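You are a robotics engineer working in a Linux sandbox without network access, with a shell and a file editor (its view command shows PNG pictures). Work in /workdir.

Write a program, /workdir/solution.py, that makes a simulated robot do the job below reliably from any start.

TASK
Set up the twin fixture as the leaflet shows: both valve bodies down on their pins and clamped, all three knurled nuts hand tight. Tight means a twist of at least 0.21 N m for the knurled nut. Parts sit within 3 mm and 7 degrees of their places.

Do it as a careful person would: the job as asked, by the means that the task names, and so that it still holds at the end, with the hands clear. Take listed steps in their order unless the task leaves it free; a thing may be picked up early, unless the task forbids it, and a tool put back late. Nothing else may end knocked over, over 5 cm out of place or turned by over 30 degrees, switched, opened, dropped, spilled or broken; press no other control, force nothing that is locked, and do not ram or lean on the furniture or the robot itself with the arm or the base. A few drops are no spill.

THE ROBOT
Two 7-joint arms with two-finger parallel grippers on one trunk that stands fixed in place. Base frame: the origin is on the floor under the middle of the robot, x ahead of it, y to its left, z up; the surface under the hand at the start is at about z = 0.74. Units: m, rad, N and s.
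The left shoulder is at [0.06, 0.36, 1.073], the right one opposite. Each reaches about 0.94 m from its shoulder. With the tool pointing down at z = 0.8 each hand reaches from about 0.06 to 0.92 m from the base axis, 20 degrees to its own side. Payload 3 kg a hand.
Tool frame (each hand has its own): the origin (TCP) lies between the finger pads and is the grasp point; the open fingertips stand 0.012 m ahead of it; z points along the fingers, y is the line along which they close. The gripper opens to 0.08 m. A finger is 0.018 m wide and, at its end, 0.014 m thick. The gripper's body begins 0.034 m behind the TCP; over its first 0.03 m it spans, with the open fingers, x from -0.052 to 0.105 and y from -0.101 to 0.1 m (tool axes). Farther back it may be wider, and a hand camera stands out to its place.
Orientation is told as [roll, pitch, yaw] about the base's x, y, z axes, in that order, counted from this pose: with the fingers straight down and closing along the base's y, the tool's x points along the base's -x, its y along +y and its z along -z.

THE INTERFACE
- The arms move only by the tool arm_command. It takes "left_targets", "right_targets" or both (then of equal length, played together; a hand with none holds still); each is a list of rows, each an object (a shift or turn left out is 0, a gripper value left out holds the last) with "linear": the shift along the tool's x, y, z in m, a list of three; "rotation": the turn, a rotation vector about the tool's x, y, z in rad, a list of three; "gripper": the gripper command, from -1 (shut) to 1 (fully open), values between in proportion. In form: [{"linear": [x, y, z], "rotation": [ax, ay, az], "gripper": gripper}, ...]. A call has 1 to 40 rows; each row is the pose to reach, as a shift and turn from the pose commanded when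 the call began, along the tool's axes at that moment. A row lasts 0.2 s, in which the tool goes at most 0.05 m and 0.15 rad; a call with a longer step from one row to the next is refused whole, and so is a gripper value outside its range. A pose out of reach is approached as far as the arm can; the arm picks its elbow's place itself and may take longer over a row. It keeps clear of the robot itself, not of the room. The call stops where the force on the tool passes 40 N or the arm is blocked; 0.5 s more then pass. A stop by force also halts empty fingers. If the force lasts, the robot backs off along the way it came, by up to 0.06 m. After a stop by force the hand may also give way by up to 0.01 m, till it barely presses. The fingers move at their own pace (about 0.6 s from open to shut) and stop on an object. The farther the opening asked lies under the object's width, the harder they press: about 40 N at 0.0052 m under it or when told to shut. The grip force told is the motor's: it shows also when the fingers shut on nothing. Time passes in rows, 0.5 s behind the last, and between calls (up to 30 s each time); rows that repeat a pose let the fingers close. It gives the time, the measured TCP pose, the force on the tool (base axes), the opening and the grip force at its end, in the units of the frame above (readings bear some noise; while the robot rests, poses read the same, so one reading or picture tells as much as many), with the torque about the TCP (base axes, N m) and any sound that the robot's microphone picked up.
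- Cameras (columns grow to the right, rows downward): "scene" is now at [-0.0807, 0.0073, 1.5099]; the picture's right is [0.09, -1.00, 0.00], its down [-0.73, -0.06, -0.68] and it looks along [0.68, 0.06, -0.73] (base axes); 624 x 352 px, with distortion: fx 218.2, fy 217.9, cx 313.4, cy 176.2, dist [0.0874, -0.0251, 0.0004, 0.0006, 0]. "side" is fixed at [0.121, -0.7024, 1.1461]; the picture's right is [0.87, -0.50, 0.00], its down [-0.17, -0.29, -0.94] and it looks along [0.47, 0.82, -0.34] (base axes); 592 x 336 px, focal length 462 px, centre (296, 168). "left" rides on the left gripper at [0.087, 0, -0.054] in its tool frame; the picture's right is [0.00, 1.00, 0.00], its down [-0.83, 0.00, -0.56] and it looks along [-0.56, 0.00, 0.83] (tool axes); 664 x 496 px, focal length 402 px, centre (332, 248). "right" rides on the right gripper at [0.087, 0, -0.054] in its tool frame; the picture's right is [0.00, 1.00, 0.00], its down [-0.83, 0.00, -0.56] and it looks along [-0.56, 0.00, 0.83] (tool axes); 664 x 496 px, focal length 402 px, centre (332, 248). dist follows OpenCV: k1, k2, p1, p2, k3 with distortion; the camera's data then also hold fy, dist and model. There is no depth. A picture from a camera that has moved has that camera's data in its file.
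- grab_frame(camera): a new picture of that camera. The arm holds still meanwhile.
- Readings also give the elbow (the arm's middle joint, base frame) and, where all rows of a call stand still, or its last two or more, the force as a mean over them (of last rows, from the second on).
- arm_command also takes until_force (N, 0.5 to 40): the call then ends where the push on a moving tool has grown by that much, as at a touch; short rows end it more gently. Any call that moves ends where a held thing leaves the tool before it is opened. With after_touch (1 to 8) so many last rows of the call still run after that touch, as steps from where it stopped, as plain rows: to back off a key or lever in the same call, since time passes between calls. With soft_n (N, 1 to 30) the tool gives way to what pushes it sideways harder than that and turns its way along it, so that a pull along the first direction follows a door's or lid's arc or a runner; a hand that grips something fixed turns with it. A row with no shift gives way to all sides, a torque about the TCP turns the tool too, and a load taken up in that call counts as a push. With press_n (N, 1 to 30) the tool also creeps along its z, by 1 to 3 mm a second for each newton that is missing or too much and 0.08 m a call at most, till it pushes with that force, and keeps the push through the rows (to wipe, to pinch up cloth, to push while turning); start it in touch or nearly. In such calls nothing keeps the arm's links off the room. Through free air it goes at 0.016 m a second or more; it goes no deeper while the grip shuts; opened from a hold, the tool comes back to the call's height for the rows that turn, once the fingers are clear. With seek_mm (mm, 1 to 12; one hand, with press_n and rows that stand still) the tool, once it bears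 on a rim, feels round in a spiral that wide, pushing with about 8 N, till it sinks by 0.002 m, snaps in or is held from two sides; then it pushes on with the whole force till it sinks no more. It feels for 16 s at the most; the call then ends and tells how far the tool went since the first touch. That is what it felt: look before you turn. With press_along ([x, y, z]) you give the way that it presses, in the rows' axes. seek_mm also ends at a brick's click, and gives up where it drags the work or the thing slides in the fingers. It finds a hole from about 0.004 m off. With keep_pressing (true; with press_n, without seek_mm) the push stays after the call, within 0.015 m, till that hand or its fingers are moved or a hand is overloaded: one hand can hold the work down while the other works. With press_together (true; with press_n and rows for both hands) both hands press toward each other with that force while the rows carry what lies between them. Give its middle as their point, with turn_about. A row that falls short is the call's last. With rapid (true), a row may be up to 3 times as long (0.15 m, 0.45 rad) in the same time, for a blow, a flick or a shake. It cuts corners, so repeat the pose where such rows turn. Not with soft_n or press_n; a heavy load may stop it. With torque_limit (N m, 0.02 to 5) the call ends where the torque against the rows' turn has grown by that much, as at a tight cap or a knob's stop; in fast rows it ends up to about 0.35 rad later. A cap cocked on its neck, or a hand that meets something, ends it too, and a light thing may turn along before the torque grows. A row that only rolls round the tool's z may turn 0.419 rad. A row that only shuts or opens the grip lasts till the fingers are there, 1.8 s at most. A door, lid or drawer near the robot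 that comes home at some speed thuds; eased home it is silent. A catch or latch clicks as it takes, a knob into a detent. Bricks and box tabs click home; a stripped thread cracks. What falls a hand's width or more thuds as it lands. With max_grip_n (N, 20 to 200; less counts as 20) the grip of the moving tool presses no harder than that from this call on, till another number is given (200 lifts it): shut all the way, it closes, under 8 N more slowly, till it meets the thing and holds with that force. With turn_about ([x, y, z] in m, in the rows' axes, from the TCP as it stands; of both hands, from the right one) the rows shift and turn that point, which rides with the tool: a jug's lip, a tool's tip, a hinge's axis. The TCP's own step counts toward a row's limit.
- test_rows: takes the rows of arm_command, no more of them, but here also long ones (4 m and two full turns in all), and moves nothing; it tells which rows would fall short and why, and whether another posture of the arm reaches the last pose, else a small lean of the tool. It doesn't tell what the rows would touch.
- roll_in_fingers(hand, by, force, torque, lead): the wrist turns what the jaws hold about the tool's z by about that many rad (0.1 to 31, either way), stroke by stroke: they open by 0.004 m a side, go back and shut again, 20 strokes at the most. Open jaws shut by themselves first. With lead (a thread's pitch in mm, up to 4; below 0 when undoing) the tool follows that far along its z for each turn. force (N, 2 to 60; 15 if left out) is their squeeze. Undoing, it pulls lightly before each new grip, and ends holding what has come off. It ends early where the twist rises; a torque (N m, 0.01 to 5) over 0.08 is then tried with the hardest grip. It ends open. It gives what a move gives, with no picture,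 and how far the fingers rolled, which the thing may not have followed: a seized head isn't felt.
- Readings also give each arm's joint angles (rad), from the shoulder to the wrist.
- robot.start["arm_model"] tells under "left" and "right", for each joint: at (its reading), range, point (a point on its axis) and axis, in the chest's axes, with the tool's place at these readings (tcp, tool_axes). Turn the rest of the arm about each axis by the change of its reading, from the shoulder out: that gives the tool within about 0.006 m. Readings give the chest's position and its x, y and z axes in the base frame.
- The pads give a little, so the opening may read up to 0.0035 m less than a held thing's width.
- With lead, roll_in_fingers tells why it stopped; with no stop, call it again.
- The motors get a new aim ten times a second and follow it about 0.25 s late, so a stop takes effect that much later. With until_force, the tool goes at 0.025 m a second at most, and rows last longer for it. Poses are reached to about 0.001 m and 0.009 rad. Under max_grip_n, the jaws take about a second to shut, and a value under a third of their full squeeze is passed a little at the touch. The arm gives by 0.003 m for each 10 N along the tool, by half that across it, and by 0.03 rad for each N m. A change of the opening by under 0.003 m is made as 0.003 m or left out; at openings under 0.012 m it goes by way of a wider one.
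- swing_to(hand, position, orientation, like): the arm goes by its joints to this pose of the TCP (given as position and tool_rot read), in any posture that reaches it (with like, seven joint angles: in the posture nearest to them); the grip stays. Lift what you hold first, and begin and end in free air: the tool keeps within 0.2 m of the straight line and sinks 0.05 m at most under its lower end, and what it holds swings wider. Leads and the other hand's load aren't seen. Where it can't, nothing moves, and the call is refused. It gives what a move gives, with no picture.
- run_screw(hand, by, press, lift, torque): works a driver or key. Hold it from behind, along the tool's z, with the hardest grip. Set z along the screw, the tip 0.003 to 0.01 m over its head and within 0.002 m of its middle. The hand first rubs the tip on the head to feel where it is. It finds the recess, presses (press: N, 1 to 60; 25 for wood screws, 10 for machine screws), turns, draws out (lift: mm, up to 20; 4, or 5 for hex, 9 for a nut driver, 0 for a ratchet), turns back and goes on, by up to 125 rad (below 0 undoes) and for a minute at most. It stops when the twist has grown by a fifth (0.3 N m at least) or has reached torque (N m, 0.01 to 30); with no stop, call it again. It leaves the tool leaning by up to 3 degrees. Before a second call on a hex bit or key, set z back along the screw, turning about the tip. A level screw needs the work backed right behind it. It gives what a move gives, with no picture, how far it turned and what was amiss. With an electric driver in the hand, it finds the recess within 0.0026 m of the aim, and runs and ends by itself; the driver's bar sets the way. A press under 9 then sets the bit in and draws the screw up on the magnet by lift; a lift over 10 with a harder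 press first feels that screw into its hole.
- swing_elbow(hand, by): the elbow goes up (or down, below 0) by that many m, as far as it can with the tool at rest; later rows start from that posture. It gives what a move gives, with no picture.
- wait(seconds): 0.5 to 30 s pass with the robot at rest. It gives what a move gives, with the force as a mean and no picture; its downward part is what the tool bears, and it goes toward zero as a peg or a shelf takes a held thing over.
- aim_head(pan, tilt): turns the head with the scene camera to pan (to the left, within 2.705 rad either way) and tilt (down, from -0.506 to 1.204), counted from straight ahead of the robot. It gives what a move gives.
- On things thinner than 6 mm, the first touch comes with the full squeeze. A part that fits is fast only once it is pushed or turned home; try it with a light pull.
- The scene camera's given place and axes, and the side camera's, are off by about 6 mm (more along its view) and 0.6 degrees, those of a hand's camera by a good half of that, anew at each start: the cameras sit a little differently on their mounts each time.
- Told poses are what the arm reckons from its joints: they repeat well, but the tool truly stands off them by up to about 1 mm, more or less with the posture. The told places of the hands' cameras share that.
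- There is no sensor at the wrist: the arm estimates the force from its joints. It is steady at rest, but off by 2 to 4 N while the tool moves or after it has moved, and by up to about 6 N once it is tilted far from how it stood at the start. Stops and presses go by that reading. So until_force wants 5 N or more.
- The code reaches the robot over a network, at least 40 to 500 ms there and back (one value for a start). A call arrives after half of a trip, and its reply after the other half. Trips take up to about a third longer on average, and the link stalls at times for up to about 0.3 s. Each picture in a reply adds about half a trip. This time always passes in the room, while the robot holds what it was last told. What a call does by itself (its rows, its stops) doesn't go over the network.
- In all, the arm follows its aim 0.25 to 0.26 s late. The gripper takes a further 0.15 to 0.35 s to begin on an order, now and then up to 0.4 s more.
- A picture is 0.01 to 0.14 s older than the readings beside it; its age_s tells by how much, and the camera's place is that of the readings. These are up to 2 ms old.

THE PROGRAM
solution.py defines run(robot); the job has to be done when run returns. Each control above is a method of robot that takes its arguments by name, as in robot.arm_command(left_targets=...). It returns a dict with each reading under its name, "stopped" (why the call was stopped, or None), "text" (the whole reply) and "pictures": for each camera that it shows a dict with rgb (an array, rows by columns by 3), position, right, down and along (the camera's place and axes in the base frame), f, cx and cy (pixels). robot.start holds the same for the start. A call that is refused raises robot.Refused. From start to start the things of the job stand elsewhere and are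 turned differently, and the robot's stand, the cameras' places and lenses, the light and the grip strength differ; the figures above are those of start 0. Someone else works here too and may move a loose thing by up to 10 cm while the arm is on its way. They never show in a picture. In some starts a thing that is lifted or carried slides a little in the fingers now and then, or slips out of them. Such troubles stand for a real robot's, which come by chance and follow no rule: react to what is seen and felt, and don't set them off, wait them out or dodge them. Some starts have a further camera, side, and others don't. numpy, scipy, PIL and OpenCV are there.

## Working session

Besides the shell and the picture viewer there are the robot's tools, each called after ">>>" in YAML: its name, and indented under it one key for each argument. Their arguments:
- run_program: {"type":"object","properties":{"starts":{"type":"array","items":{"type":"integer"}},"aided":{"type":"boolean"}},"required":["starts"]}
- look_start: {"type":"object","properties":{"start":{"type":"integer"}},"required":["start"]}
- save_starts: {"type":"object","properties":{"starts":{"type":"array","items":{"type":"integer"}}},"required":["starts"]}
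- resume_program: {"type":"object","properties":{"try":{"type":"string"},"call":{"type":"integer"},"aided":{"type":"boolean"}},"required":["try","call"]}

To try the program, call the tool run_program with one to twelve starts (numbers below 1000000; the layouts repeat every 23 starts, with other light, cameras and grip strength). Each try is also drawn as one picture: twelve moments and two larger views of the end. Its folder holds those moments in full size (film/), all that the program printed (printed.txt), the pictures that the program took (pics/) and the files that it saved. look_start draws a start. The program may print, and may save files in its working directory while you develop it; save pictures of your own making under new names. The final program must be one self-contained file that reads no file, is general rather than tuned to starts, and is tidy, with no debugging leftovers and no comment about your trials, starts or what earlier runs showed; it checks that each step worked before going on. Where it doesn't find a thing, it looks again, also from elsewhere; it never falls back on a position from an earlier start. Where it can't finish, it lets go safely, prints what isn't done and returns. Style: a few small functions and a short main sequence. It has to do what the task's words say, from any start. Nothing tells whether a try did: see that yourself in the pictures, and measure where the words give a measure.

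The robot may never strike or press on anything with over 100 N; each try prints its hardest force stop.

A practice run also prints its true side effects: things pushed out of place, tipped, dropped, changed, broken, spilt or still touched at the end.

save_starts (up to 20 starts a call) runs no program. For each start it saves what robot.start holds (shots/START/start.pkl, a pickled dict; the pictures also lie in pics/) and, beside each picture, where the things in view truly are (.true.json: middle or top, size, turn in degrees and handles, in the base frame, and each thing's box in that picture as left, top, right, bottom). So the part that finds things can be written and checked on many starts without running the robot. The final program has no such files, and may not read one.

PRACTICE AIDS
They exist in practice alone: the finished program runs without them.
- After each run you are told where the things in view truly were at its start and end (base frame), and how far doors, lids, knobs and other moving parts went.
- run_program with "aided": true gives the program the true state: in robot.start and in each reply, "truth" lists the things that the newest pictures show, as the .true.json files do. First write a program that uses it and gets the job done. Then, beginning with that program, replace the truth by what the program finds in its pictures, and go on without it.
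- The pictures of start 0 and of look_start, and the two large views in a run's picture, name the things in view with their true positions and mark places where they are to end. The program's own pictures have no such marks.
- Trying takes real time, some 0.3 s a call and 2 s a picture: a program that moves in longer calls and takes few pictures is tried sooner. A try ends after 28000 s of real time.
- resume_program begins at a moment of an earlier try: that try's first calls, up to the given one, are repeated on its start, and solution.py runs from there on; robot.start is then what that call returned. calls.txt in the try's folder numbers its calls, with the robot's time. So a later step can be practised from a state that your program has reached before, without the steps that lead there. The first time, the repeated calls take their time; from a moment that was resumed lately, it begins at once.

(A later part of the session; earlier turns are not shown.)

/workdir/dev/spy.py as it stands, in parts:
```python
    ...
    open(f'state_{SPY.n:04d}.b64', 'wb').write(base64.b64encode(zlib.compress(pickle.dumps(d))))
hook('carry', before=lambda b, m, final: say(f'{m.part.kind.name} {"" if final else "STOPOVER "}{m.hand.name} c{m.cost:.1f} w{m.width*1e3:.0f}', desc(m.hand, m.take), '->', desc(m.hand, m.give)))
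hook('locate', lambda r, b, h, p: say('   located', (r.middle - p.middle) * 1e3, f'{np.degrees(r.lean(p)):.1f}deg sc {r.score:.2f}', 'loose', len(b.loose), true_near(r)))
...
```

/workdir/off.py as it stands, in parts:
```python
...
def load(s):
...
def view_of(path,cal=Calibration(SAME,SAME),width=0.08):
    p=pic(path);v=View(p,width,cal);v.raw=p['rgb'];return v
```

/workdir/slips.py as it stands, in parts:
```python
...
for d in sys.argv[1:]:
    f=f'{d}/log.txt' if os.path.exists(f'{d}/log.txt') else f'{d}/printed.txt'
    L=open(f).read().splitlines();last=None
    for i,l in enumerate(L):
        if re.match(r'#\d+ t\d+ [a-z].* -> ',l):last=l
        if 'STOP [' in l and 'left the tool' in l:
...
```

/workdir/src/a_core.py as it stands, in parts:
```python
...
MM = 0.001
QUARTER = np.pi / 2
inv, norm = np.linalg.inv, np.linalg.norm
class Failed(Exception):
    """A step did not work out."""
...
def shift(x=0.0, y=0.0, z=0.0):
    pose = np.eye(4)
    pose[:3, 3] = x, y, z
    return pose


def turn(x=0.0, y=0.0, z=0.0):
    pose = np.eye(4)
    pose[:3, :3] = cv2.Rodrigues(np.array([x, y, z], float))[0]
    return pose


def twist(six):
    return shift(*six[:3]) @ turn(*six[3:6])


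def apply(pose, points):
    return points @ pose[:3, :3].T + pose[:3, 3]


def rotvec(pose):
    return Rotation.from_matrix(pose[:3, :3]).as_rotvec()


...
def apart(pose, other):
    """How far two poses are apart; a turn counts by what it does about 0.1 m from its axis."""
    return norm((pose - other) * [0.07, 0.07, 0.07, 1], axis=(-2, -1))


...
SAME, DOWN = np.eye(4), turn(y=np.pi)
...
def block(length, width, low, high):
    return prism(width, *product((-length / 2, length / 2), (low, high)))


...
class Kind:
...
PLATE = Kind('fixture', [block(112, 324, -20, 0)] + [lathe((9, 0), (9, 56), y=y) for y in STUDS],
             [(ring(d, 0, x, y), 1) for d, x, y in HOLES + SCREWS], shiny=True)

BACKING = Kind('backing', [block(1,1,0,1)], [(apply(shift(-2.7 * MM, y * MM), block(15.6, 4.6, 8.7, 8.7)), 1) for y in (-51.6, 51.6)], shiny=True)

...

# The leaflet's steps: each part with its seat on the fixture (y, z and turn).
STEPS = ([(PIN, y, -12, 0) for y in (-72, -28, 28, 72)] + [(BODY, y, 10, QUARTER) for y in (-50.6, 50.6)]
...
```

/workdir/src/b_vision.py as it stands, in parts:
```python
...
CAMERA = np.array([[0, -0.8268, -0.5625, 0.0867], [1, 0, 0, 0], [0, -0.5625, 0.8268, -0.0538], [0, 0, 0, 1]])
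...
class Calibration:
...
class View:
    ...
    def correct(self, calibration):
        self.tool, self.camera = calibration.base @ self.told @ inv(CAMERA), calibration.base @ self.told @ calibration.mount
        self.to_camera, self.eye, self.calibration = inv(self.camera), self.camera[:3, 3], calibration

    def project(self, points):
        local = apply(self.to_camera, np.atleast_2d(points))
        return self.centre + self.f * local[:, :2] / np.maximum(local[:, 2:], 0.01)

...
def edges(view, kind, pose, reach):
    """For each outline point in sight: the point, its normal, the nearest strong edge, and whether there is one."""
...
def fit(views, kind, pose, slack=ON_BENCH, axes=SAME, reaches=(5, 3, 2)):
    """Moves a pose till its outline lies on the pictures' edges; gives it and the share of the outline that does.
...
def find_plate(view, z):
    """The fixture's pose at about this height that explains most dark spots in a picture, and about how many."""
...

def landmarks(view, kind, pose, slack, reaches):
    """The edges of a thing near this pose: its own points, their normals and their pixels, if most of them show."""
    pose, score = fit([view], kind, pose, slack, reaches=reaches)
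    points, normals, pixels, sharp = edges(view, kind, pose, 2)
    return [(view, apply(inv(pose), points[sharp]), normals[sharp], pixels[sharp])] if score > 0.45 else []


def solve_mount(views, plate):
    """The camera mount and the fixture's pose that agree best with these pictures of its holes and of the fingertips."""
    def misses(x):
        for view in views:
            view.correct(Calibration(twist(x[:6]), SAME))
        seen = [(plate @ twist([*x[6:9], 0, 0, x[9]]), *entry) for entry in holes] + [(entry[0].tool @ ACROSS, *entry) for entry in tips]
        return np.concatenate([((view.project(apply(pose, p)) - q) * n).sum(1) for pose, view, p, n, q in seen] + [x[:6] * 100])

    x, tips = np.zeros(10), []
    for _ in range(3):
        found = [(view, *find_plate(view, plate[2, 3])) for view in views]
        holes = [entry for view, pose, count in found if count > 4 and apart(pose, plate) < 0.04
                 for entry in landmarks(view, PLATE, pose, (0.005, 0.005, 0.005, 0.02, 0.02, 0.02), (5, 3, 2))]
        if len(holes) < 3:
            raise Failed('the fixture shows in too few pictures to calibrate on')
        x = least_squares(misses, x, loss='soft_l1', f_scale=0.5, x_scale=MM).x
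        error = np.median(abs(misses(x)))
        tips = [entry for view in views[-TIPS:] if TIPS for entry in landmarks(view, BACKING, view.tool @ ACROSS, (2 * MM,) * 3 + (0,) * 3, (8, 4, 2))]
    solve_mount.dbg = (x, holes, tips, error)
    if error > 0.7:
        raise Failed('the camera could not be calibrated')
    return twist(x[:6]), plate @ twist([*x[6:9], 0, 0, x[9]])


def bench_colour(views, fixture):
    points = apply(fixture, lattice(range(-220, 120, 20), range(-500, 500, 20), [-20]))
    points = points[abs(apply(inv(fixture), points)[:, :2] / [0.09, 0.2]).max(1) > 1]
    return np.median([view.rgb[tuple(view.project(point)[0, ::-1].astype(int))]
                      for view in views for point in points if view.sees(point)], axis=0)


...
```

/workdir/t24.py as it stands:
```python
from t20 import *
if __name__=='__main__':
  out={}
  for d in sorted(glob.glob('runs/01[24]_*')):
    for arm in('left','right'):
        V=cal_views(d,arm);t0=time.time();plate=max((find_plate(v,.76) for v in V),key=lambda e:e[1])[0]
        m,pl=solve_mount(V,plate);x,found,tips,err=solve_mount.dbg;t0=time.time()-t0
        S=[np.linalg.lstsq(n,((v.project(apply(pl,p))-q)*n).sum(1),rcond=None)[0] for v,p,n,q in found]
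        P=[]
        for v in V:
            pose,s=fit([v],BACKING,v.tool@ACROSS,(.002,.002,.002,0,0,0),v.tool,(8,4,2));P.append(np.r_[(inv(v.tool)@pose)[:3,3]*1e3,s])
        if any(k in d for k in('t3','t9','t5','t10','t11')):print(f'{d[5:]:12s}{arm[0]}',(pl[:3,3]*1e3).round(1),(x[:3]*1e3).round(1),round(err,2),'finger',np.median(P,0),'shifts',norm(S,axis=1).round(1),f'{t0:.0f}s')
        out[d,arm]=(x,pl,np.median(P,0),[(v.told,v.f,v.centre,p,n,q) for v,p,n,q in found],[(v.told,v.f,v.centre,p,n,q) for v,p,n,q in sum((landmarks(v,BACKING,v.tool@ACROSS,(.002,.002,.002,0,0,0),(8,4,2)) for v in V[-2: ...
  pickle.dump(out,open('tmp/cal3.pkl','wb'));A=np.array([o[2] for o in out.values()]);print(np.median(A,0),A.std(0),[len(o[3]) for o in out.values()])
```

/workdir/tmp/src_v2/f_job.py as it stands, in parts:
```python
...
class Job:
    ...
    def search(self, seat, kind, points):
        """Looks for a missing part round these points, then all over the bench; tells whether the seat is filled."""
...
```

```bash
cd /workdir && cat > t25.py <<'E'
from off import *
import re
for d in ['014_start3','014_start9','014_start1','014_start11']:
    T=open(f'runs/{d}/texts.txt').read().split('\n#');fs=[f for f in sorted(glob.glob(f'runs/{d}/pics/*.json')) if '/000_' not in f];k=0;R=[]
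    last={}
    for b in T:
        h=b.split('\n')[0]
        if 'grab_frame' in h:
            arm='left' if 'left' in h else 'right';j=json.load(open(fs[k]));k+=1
            ax=np.array([j['right'],j['down'],j['along']]).T;told=shift(*j['position'])@turn(*Rotation.from_matrix(ax).as_rotvec())@inv(CAMERA)
            e=inv(last[arm])@told;R.append(np.r_[(told-last[arm])[:3,3]*1e3,rotvec(e)*1e3,j['age_s']*1e3])
        elif 'left_position' in b:
            for arm in('left','right'):
                g=lambda k:eval(re.search(arm+'_'+k+r': (.*)',b)[1]);last[arm]=shift(*g('position'))@turn(*Rotation.from_euler('xyz',g('tool_rot')).as_rotvec())@DOWN
    R=np.array(R);print(d,len(fs),k,'rms',np.sqrt((R**2).mean(0)),'max',abs(R).max(0))
    if d=='014_start3':print(R[[0,1,2,3,12,13,14,15]].round(1))
E
python3 t25.py; sed -n '/^#27 /,/^#29 /p' runs/014_start3/texts.txt | grep -v right_ | cut -c1-200
```

```text
014_start3 136 136 rms [ 0.63  0.41  0.27  1.99  2.19  1.75 81.52] max [ 1.14  1.31  1.31  4.36  4.38  3.41 98.  ]
[[-0.5  0.5 -1.3  1.5  3.4 -1.  89. ]
 [-0.8  0.1 -0.3  3.5  1.7 -0.4 97. ]
 [-1.1  0.1 -0.2  1.7  0.3 -1.8 95. ]
 [-1.1  0.1 -0.2  3.1  1.3 -0.4 91. ]
 [-0.1  0.1 -0.7  3.9  3.5 -1.  93. ]
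 [-0.9  0.2 -0.1  1.4  1.5 -0.8 74. ]
 [-1.1  0.3 -0.   2.7 -0.4 -1.  77. ]
 [-0.5 -0.4  0.2  1.9 -2.5 -3.4 80. ]]
014_start9 85 85 rms [  0.61   0.56   0.29   1.11   1.16   1.47 102.04] max [  1.25   1.03   0.82   2.99   2.98   5.15 119.  ]
014_start1 114 114 rms [ 0.72  0.55  0.35  1.81  1.63  0.91 33.35] max [ 1.61  1.85  1.5   4.75  3.87  2.87 47.  ]
014_start11 85 85 rms [  0.54   0.5    0.4    0.98   1.18   0.97 112.85] max [  1.76   1.61   2.31   2.42   4.23   3.36 130.  ]
clock: 44.1
left_position: [0.3535, 0.5801, 1.0801]
left_tool_rot: [0.0, 0.002, -0.003]
left_force: [0.7, 1.1, -0.4]
left_wrist_torque: [-0.19, 0.16, -0.05]
left_width: 0.08
left_finger_force: 0.0
left_joint angles: [-0.11, -0.646, -0.482, 2.59, -0.309, 1.159, -0.38]
left_elbow: [-0.0752, 0.384, 1.369]
right joints allow a turn about the tool's z of: [3.665, -4.014]
chest position: [0.0002, -0.0001, 1.0729]
chest axes: [[1.0, -0.0001, 0.0], [0.0001, 1.0, 0.0], [0.0, 0.0, 1.0]]
head pan, tilt: [0.284, 0.902]
#28 arm_command {'left_targets': 10}
clock: 46.8
left_position: [0.4764, 0.2315, 0.8935]
left_tool_rot: [0.003, -0.351, 0.002]
left_force: [-1.0, 1.2, -1.1]
left_wrist_torque: [-0.13, -0.21, -0.09]
left_width: 0.08
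left_finger_force: 0.1
left_joint angles: [-0.131, -0.023, 0.321, 2.756, -0.775, 0.089, 0.956]
left_elbow: [0.1341, 0.343, 1.3911]
left joints allow a turn about the tool's z of: [4.538, -1.047]
chest position: [-0.0, -0.0001, 1.0729]
chest axes: [[1.0, -0.0001, 0.0002], [0.0001, 1.0, 0.0], [-0.0002, 0.0, 1.0]]
head pan, tilt: [0.284, 0.902]
#29 grab_frame {'camera': 'left'}
```

```bash
cd /workdir && python3 - <<'E'
s=open('src/a_core.py').read()
a=s.index("BACKING = Kind(");b=s.index("# The leaflet's steps")
s=s[:a]+'''# The white strips behind the open fingers' pads, on the side that the camera sees, in the tool's frame turned ACROSS.
BACKING = Kind('fingertips', [block(18, 108, -9, 9)],
               [(apply(shift(-1.5 * MM, y * MM), block(15.6, 4.6, 9.2, 9.2)), 1) for y in (-51.6, 51.6)], shiny=True)
ACROSS = turn(y=QUARTER)

'''+s[b:]
open('src/a_core.py','w').write(s)
s=open('src/b_vision.py').read()
a=s.index('def landmarks(');b=s.index('def bench_colour(')
s=s[:a]+'''def landmarks(view, kind, pose, slack, reaches):
    """If a thing shows near this pose: the view, and points on the thing's edges with their normals and pixels."""
    pose, score = fit([view], kind, pose, np.repeat(slack, 3), reaches=reaches)
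    points, normals, pixels, sharp = edges(view, kind, pose, 2)
    return [(view, apply(inv(pose), points[sharp]), normals[sharp], pixels[sharp])] if score > 0.45 else []


def solve_mount(views, plate):
    """The camera mount and the fixture's pose that agree best with these pictures of its holes and of the fingertips."""
    def fixture(x):
        return plate @ twist([*x[6:9], 0, 0, x[9]])

    def misses(x):
        for view in views:
            view.correct(Calibration(twist(x[:6]), SAME))
        seen = [(fixture(x), *entry) for entry in holes] + [(entry[0].tool @ ACROSS, *entry) for entry in tips]
        return np.concatenate([((view.project(apply(pose, p)) - q) * n).sum(1) for pose, view, p, n, q in seen] + [x[:6] * 100])

    x = np.zeros(10)
    for anchors in ([], views[::3], views[::3]):
        tips = sum((landmarks(view, BACKING, view.tool @ ACROSS, (2 * MM, 0), (8, 4, 2)) for view in anchors), [])
        found = [(view, *find_plate(view, plate[2, 3])) for view in views]
        holes = sum((landmarks(view, PLATE, pose, (5 * MM, 0.02), (5, 3, 2)) for view, pose, count in found
                     if count > 4 and apart(pose, plate) < 0.04), [])
        if len(holes) < 3:
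            raise Failed('the fixture shows in too few pictures to calibrate on')
        x = least_squares(misses, x, loss='soft_l1', f_scale=0.5, x_scale=MM).x
        error = np.median(abs(misses(x)))
    solve_mount.dbg = (x, holes, tips, error)
    if error > 0.8:
        raise Failed('the camera could not be calibrated')
    return twist(x[:6]), fixture(x)


'''+s[b:]
open('src/b_vision.py','w').write(s)
E
sed -i "s/if any(k in d for k in('t3','t9','t5','t10','t11')):print/if any(k in d for k in('t3','t9','t0','t10','t11','t14')):print/; s/(.002,.002,.002,0,0,0),(8,4,2)) for v in V\[-2:\]/(.002,0),(8,4,2)) for v in V[-2:]/" t24.py; echo "  print('plate err',np.array([(o[1][:3,3]-np.r_[np.round((o[1][0,3]-.04)/.05)*.05+.04,np.round(o[1][1,3]/.05)*.05,.76])*1e3 for o in out.values()]).T.round(1))" >> t24.py; time python3 t24.py
```

```text
012_start0  l [640.6  99.7 760.3] [ 3.   4.1 -0.6] 0.28 finger [-0.   -0.    0.02  0.67] shifts [0.1 0.2 0.2 0.2 0.6 0.2] 7s
012_start0  r [639.1  99.5 760.5] [-0.9  1.2 -1.7] 0.28 finger [-0.02  0.02  0.01  0.66] shifts [0.5 0.1 0.6 0.3 0.1 0.2] 4s
014_start10 l [539.    0.2 759.8] [ 2.8 -3.4 -2.8] 0.39 finger [-0.01 -0.02  0.    0.56] shifts [0.6 0.4 0.3 0.3 0.4] 6s
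014_start10 r [538.9   2.  760. ] [ 1.2  1.5 -0.7] 0.36 finger [-0.06  0.08  0.03  0.6 ] shifts [0.7 0.6 0.3 0.1 0.3] 4s
014_start11 l [690.1  99.7 760.1] [-0.7  2.   1.2] 0.38 finger [-0.07 -0.05  0.02  0.6 ] shifts [1.4 0.2 0.2 0.4 0.2 0.3] 7s
014_start11 r [689.1 100.  760.2] [ 3.2  0.7 -5.3] 0.42 finger [-0.05  0.04  0.06  0.67] shifts [1.5 1.  1.  0.6 0.2 0.2] 6s
014_start14 l [640.4 150.3 760.1] [ 0.6 -0.8  6.6] 0.28 finger [-0.03  0.    0.02  0.64] shifts [0.2 0.1 0.4 0.3 0.3 0.2 0.2] 7s
014_start14 r [639.7 149.  760.2] [ 2.4 -2.  -0.5] 0.31 finger [-0.08  0.03  0.11  0.64] shifts [0.7 0.3 0.  0.3 0.1] 3s
014_start3  l [589.1 199.  759.8] [ 1.3 -1.3  6.9] 0.48 finger [-0.05 -0.01  0.04  0.63] shifts [1.9 0.5 0.1 3.2 0.4 0.6 0.4] 6s
014_start3  r [590.4 200.1 760.6] [1.6 0.1 0.6] 0.46 finger [-0.02 -0.01  0.01  0.6 ] shifts [1.6 1.1 0.4 0.3 0.2] 4s
014_start9  l [690.   51.2 760.8] [-1.8 -2.5  9.6] 0.34 finger [-0.04 -0.01  0.04  0.57] shifts [0.4 0.3 0.6 0.3 0.3 0.2] 5s
014_start9  r [690.5  50.8 760.5] [-0.7  0.9  6.7] 0.3 finger [-0.07  0.04  0.05  0.6 ] shifts [0.3 0.4 0.3 0.2 0.3 0.2] 4s
[-0.04  0.01  0.02  0.63] [0.02 0.03 0.03 0.03] [6, 6, 6, 6, 6, 6, 6, 6, 6, 6, 5, 5, 6, 6, 7, 5, 6, 6, 6, 6, 6, 6, 7, 5, 6, 6, 6, 6, 7, 5, 6, 6]
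plate err [[ 0.6 -0.9 -0.8 -0.9 -0.6 -0.8 -0.  -0.4  0.6 -0.9 -1.  -1.1  0.1 -0.9  0.4 -0.3 -0.7  1.1 -0.7 -1.   0.3 -0.6 -0.9  0.4 -0.3 -0.7 -0.4  0.1  0.7 -0.7 -0.   0.5]
 [-0.3 -0.5 -1.6  0.4 -0.7 -0.  -0.7 -0.  -1.  -1.5  0.2  2.  -0.3 -0.   0.3 -1.   0.1 -0.4 -0.6 -0.  -0.3  0.8 -1.   0.1 -0.1  0.7 -0.8  0.8 -0.5  0.1  1.2  0.8]
 [ 0.3  0.5 -0.   0.5  0.1 -0.3  0.4  0.8  0.4  0.6 -0.2  0.   0.1  0.2  0.1  0.2 -0.   0.4 -0.1 -0.2  1.2 -0.8 -0.2  0.6  0.4  0.6  0.7  0.5  0.2  1.   0.8  0.5]]
real	2m54.789s
user	3m7.614s
sys	0m0.396s
```

```bash
cd /workdir && cat > t26.py <<'E'
from off import *
import re
C=pickle.load(open('tmp/cal3.pkl','rb'))
def pics(d):
    T=open(f'{d}/texts.txt').read().split('\n#');fs=[f for f in sorted(glob.glob(f'{d}/pics/*.png')) if '/000_' not in f]
    return dict(zip([int(b.lstrip('#').split()[0]) for b in T if 'grab_frame' in b.split('\n')[0]],fs))
def view_at(d,f,w):
    arm='left' if 'left' in f else 'right';x,pl=C[d,arm][:2];return view_of(f,Calibration(twist(x[:6]),C[d,'left'][1]@inv(pl)),w)
if __name__=='__main__':
  for d in ['runs/014_start'+s for s in sys.argv[1:]]:
    P=pics(d);L=open(d+'/printed.txt').read().splitlines();fx=C[d,'left'][1];print(d);first=False
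    for i,l in enumerate(L):
        if re.match(r'#\d+ t\d+ [a-z].* -> ',l):name=l.split(' c')[0][:40]+(' c'+l.split(' c')[1][:12] if 'clamp' in l else '');first='STOPOVER' not in l
        if 'in hand' in l and first:
            first=False;v=view_at(d,P[int(l.split()[0][1:])],float(re.search(r' w ([\d.]+)',l)[1])*MM)
            p,s=fit([v],PLATE,fx,(1.5*MM,1.5*MM,0,0,0,0));e=edges(v,PLATE,p,2)
            n=0
            while i+2*n<len(L) and 'in hand' in L[i+2*n]:n+=1
            print(f'  {name:42s}',((p-fx)[:2,3]*1e3).round(1),f'sc {s:.2f} n {len(e[3])} pecks {n}')
E
python3 t26.py 3 11 21
```

```text
runs/014_start3
  #37 t77 locating pin left                  [ 0.  -0.4] sc 0.53 n 125 pecks 9
  #98 t167 locating pin left                 [-0.  -0.6] sc 0.50 n 124 pecks 9
  #151 t269 locating pin left                [ 0.1 -0.7] sc 0.71 n 85 pecks 9
  #212 t386 locating pin left                [-0.   0.8] sc 0.62 n 214 pecks 2
  #228 t414 valve body right                 [0.3 0.7] sc 0.23 n 136 pecks 1
  #241 t447 valve body left                  [0.3 0.4] sc 0.20 n 123 pecks 1
  #253 t470 heel post left                   [ 0.1 -0.5] sc 0.44 n 195 pecks 2
  #268 t492 heel post left                   [-0.1  0.1] sc 0.68 n 160 pecks 2
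  #283 t517 bridge clamp left                [-0.3 -0.8] sc 0.20 n 146 pecks 1
  #296 t548 strap clamp right                [-0.   0.4] sc 0.56 n 246 pecks 1
  #322 t610 strap clamp left                 [-0.2 -0.4] sc 0.50 n 202 pecks 9
  #359 t664 washer right                     [-0.2  0. ] sc 0.55 n 235 pecks 1
  #393 t725 washer right                     [ 0.1 -0.6] sc 0.29 n 179 pecks 1
  #417 t782 washer left                      [-0.   0.4] sc 0.50 n 262 pecks 1
  #430 t808 knurled nut right                [-0.4  0.1] sc 0.52 n 226 pecks 1
  #446 t992 knurled nut left                 [ 0.8 -0.3] sc 0.16 n 166 pecks 1
  #461 t1179 knurled nut left                [0.2 0.2] sc 0.46 n 268 pecks 1
runs/014_start11
  #36 t56 locating pin left                  [-0.  -0.1] sc 0.79 n 154 pecks 1
  #48 t94 locating pin left                  [ 0.1 -0.2] sc 0.70 n 141 pecks 1
  #60 t117 locating pin left                 [0.  0.1] sc 0.81 n 81 pecks 7
  #102 t190 locating pin left                [ 0.2 -0. ] sc 0.62 n 215 pecks 1
  #114 t214 valve body left                  [-0.   0.3] sc 0.08 n 191 pecks 1
  #126 t235 valve body left                  [-0.  -0.5] sc 0.14 n 120 pecks 1
  #138 t256 heel post left                   [0.1 0.5] sc 0.71 n 188 pecks 1
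  #150 t276 heel post left                   [ 0.1 -0.1] sc 0.99 n 151 pecks 1
  #162 t298 bridge clamp left                [ 0.4 -1.8] sc 0.27 n 141 pecks 1
  #174 t321 strap clamp left                 [ 0.2 -0. ] sc 0.56 n 142 pecks 1
  #186 t344 strap clamp left                 [-0.1  0.3] sc 0.56 n 142 pecks 1
  #199 t375 washer right                     [-0.1  0.3] sc 0.52 n 228 pecks 1
  #222 t416 washer right                     [ 0.2 -0.3] sc 0.16 n 202 pecks 1
  #234 t440 washer right                     [0.8 1. ] sc 0.27 n 193 pecks 2
  #249 t472 knurled nut right                [0.2 0.2] sc 0.53 n 204 pecks 1
  #264 t639 knurled nut right                [ 0.1 -0.7] sc 0.13 n 163 pecks 1
  #293 t845 knurled nut left                 [ 0.2 -0.1] sc 0.56 n 245 pecks 1
runs/014_start21
  #39 t83 locating pin right                 [0.1 0.2] sc 0.68 n 259 pecks 1
  #51 t108 locating pin right                [ 0.2 -0.2] sc 0.52 n 77 pecks 1
  #63 t128 locating pin right                [ 0.1 -0.1] sc 0.59 n 143 pecks 1
  #87 t182 locating pin left                 [-0.3 -0.1] sc 0.75 n 209 pecks 1
  #100 t209 valve body right                 [-0.2  0.5] sc 0.27 n 147 pecks 1
  #113 t240 valve body left                  [-0.4 -0.4] sc 0.24 n 123 pecks 1
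  #126 t270 heel post right                  [0.3 0.8] sc 0.44 n 262 pecks 4
  #148 t313 heel post left                   [-0.3  0. ] sc 0.92 n 153 pecks 1
  #172 t361 bridge clamp right               [-0.2  0.4] sc 0.23 n 114 pecks 6
  #199 t403 strap clamp right                [0.2 0.7] sc 0.53 n 218 pecks 1
  #222 t456 strap clamp right                [0.3 0.3] sc 0.57 n 137 pecks 1
  #234 t481 washer right                     [0.  0.3] sc 0.61 n 282 pecks 1
  #246 t504 washer right                     [0.3 0.5] sc 0.24 n 176 pecks 1
  #258 t526 washer right                     [ 0.3 -0.1] sc 0.27 n 183 pecks 1
  #270 t549 knurled nut right                [0.1 0.3] sc 0.57 n 237 pecks 1
  #285 t724 knurled nut right                [-0.2 -0.4] sc 0.14 n 158 pecks 1
  #301 t907 knurled nut left                 [-0.2 -0. ] sc 0.67 n 199 pecks 1
```

```bash
cd /workdir && ls && wc -l src/*.py && cat build.sh && cat dev/spy.py && cat brief.py && cat slips.py
```

```text
__pycache__
ba0.py
ba1.py
brief.py
build.sh
dev
lib0.py
meas.py
mm.py
mont.py
off.py
pics
runs
shots
slips.py
solution.py
src
start0
survey_collect.py
t1.py
t10.py
t11.py
t12.py
t13.py
t14.py
t15.py
t16.py
t17.py
t18.py
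t19.py
t2.py
t20.py
t21.py
t22.py
t23.py
t24.py
t25.py
t26.py
t3.py
t4.py
t5.py
t6.py
t7.py
t8.py
t9.py
tab.py
tmp
  222 src/a_core.py
  314 src/b_vision.py
  110 src/c_bench.py
  174 src/d_arm.py
  121 src/e_plan.py
  282 src/f_job.py
 1223 total
#!/bin/bash
# usage: build.sh dev/x.py  (dev build) | build.sh (final)
cd /workdir
if [ -z "$1" ]; then cat src/[a-f]_*.py > solution.py; else cat src/[a-f]_*.py dev/spy.py "$@" > solution.py; fi
python3 -m py_compile solution.py && wc -l solution.py


# ---- DEV ONLY
import pickle, time, traceback, zlib, base64
np.set_printoptions(suppress=True, linewidth=200, precision=1)
class Spy:
    def __init__(s, robot):
        s.r = robot; s.start = robot.start; s.Refused = robot.Refused; s.n = 0; s.clock = 0; s.f = open('texts.txt', 'w'); s.truth = []; s.pics = 0; s.tw = []
    def __getattr__(s, name):
        def f(**kw):
            s.n += 1
            o = getattr(s.r, name)(**kw)
            s.last = o; s.clock = o.get('clock', s.clock); s.truth = o.get('truth', s.truth)
            opts = {k: (len(v) if k.endswith('targets') else v) for k, v in kw.items()}
            s.f.write(f'#{s.n} {name} {opts}\n{o["text"]}\n'); s.f.flush()
            h = 'left' if 'left_targets' in kw or kw.get('hand') == 'left' else 'right'
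            if name == 'arm_command': s.tw.append('|%.0f|' % o[h + '_finger_force'] if 'max_grip_n' in kw else '%.0f' % (100 * o[h + '_wrist_torque'][2]))
            if name == 'roll_in_fingers': say('   roll', np.array(o[h + '_position']) * 1e3, o.get('fingers rolled'), o.get('strokes'), o['stopped'])
            elif name == 'test_rows' and 'fall short' in o['text']: say('   test:', o['text'][:200])
            elif o['stopped'] and 'as was asked' not in o['stopped']: say('   STOP', np.array(o[h + '_position']) * 1e3, o[h + '_width'], o['stopped'])
            for k in o:
                if 'sound' in k or 'heard' in k: say('   SOUND', k, o[k])
            return o
        return f
def six(p): return np.r_[p[:3, 3] * 1000, np.degrees(rotvec(p))]
def say(*a): print(f'#{SPY.n} t{SPY.clock:.0f}', *a, flush=True)
def desc(h, p): return f'({p[0,3]:.3f},{p[1,3]:.3f},{p[2,3]-.74:.3f}) y{np.degrees(wrap(yaw_of(p))):.0f} p{np.degrees(np.arctan2(p[2,0],-p[2,2])):.0f} st{h.stretch(p):.3f} w{wrap(yaw_of(p)-h.bearing(p)):.1f}'
def true_near(part):
    T = [t for t in SPY.truth if part.kind.name.split()[-1] in t['name'] and part.kind.name.split()[0] in t['name'] and norm(np.array(t['centre']) - part.middle) < 0.03]
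    return ' true ' + str([((np.array(t['centre']) - part.middle) * 1e3, t.get('yaw'), t.get('tilt')) for t in T]) if T else ''
def hook(name, after=None, before=None, owner=None):
    old = getattr(owner, name) if owner else globals()[name]
    def new(*a, **k):
        if before: before(*a, **k)
        r = old(*a, **k)
        if after: after(r, *a, **k)
        return r
    new.__name__ = name
    setattr(owner, name, new) if owner else globals().__setitem__(name, new)
def dump_state(job):
    B = job.bench; pk = lambda L: [(KINDS.index(p.kind), p.pose, p.score) for p in L]
    d = dict(B.__dict__, loose=pk(B.loose), placed=pk(B.placed), cal=[(h.calibration.mount, h.calibration.base, h.calibration.bench_colour) for h in job.hands])
    open(f'state_{SPY.n:04d}.b64', 'wb').write(base64.b64encode(zlib.compress(pickle.dumps(d))))
hook('carry', before=lambda b, m, final: say(f'{m.part.kind.name} {"" if final else "STOPOVER "}{m.hand.name} c{m.cost:.1f} w{m.width*1e3:.0f}', desc(m.hand, m.take), '->', desc(m.hand, m.give)))
hook('locate', lambda r, b, h, p: say('   located', (r.middle - p.middle) * 1e3, f'{np.degrees(r.lean(p)):.1f}deg sc {r.score:.2f}', 'loose', len(b.loose), true_near(r)))
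hook('in_hand', lambda r, v, k, held: say('   in hand', (Part(k, v.tool @ r).middle - Part(k, v.tool @ held).middle) * 1e3, np.degrees(rotvec(r @ inv(held))), f'sc {fit([v], k, v.tool @ r, (0,) * 6, reaches=(2,))[1]:.2f} w {v.width*1e3:.1f}', true_near(Part(k, v.tool @ r))))
hook('seated', lambda r, v, s: say('   seated', r, *(lambda p, sc: ((p[:3, 3] - s.pose[:3, 3]) * 1e3, round(sc, 2)))(*fit([v], s.kind, s.pose, (2 * MM, 2 * MM, 0.4 * MM, 0.01, 0.01, 0.03), reaches=(6, 3, 2))), true_near(s)))
hook('feel', lambda r, h, *c, **k: (len(c) > 1 or r) and say('   feel', r, (h.reading[:3, 3] - c[-1][:3, 3]) * 1e3 - [0, 0, 3 * (len(c) > 1)], 'F', SPY.last[h.name + '_force']), owner=Hand)
hook('choose', before=lambda j, g: dump_state(j), owner=Job)
hook('search', lambda r, j, s, k, p: say('   search ->', r, [(p.middle * 1e3, round(float(p.score), 2), round(p.pose[2, 2])) for p in j.bench.of(k)], 'TRUE', [(t['centre'], t.get('tilt')) for t in SPY.truth if k.name in t['name']]), owner=Job)
hook('survey', lambda r, j, *a: say('survey', six(j.bench.fixture), [six(h.calibration.mount) for h in j.hands], six(j.hands[1].calibration.base), 'leaflet', len(j.bench.leaflet), [(k.name[:4], len(j.bench.of(k))) for k in KINDS]), owner=Job)
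hook('nip_up', lambda r, h, w: say(f'   twist {r:.2f}', ' '.join(SPY.tw)), before=lambda h, w: setattr(SPY, 'tw', []))
real_run = run
def run(robot):
    global SPY
    SPY = Spy(robot)
    try: real_run(SPY)
    finally: say('end')
import sys,re
# anomalies only
for d in sys.argv[1:]:
    print('=====',d);last=None;shown=None;pecks=0
    for l in open(f'{d}/printed.txt'):
        l=l.rstrip();t=re.sub(r'^#\d+ t\d+ ','',l);bad=False
        if not t.startswith('   ') and '->' in t and l.startswith('#'):
            last=l;pecks=0
            if 'STOPOVER' in t or float(re.search(r' c([\d.]+)',t)[1])>4:print(l);shown=l
            continue
        v=[float(x) for x in re.findall(r'-?\d+\.\d*',t)]
        if t.startswith('   located'):bad=max(map(abs,v[:3]))>4 or v[4]<0.55
        elif t.startswith('   in hand'):bad=max(map(abs,v[:3]))>2.6 or max(map(abs,v[3:6]))>2 or v[6]<0.55
        elif t.startswith('   feel'):bad=abs(v[2])>1.5
        elif t.startswith('   seated'):bad='False' in t or v[3]<0.5
        elif t.startswith('   roll'):bad=not(t.endswith('None') or 'asked' in t)
        elif t.startswith('survey'):l=l[:40]+l[l.index('leaflet'):];bad=True
        else:bad=True
        if bad:
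            if last and shown!=last and not t.startswith(('end','Done','Not','   twist')):print(last);shown=last
            print(re.sub(r' +',' ',l.replace('array','').replace('; the commanded pose is now the measured one',''))[:420])
import sys,re,os
for d in sys.argv[1:]:
    f=f'{d}/log.txt' if os.path.exists(f'{d}/log.txt') else f'{d}/printed.txt'
    L=open(f).read().splitlines();last=None
    for i,l in enumerate(L):
        if re.match(r'#\d+ t\d+ [a-z].* -> ',l):last=l
        if 'STOP [' in l and 'left the tool' in l:
            s=next((x for x in L[i:] if 'search ->' in x),'')
            m=re.match(r'#\d+ t\d+ (.*?) (left|right) c\S+ (w\d+) (\(.*?\)).*-> (\(.*?\))',last)
            print(d[5:],l.split()[0],m[1],m[3],m[4],'->',m[5],'| stop',re.search(r'\[.*?\]',l)[0],re.search(r'row \d+',l)[0],'\n      ',s[s.find('TRUE'):].replace('0.','.'))
```

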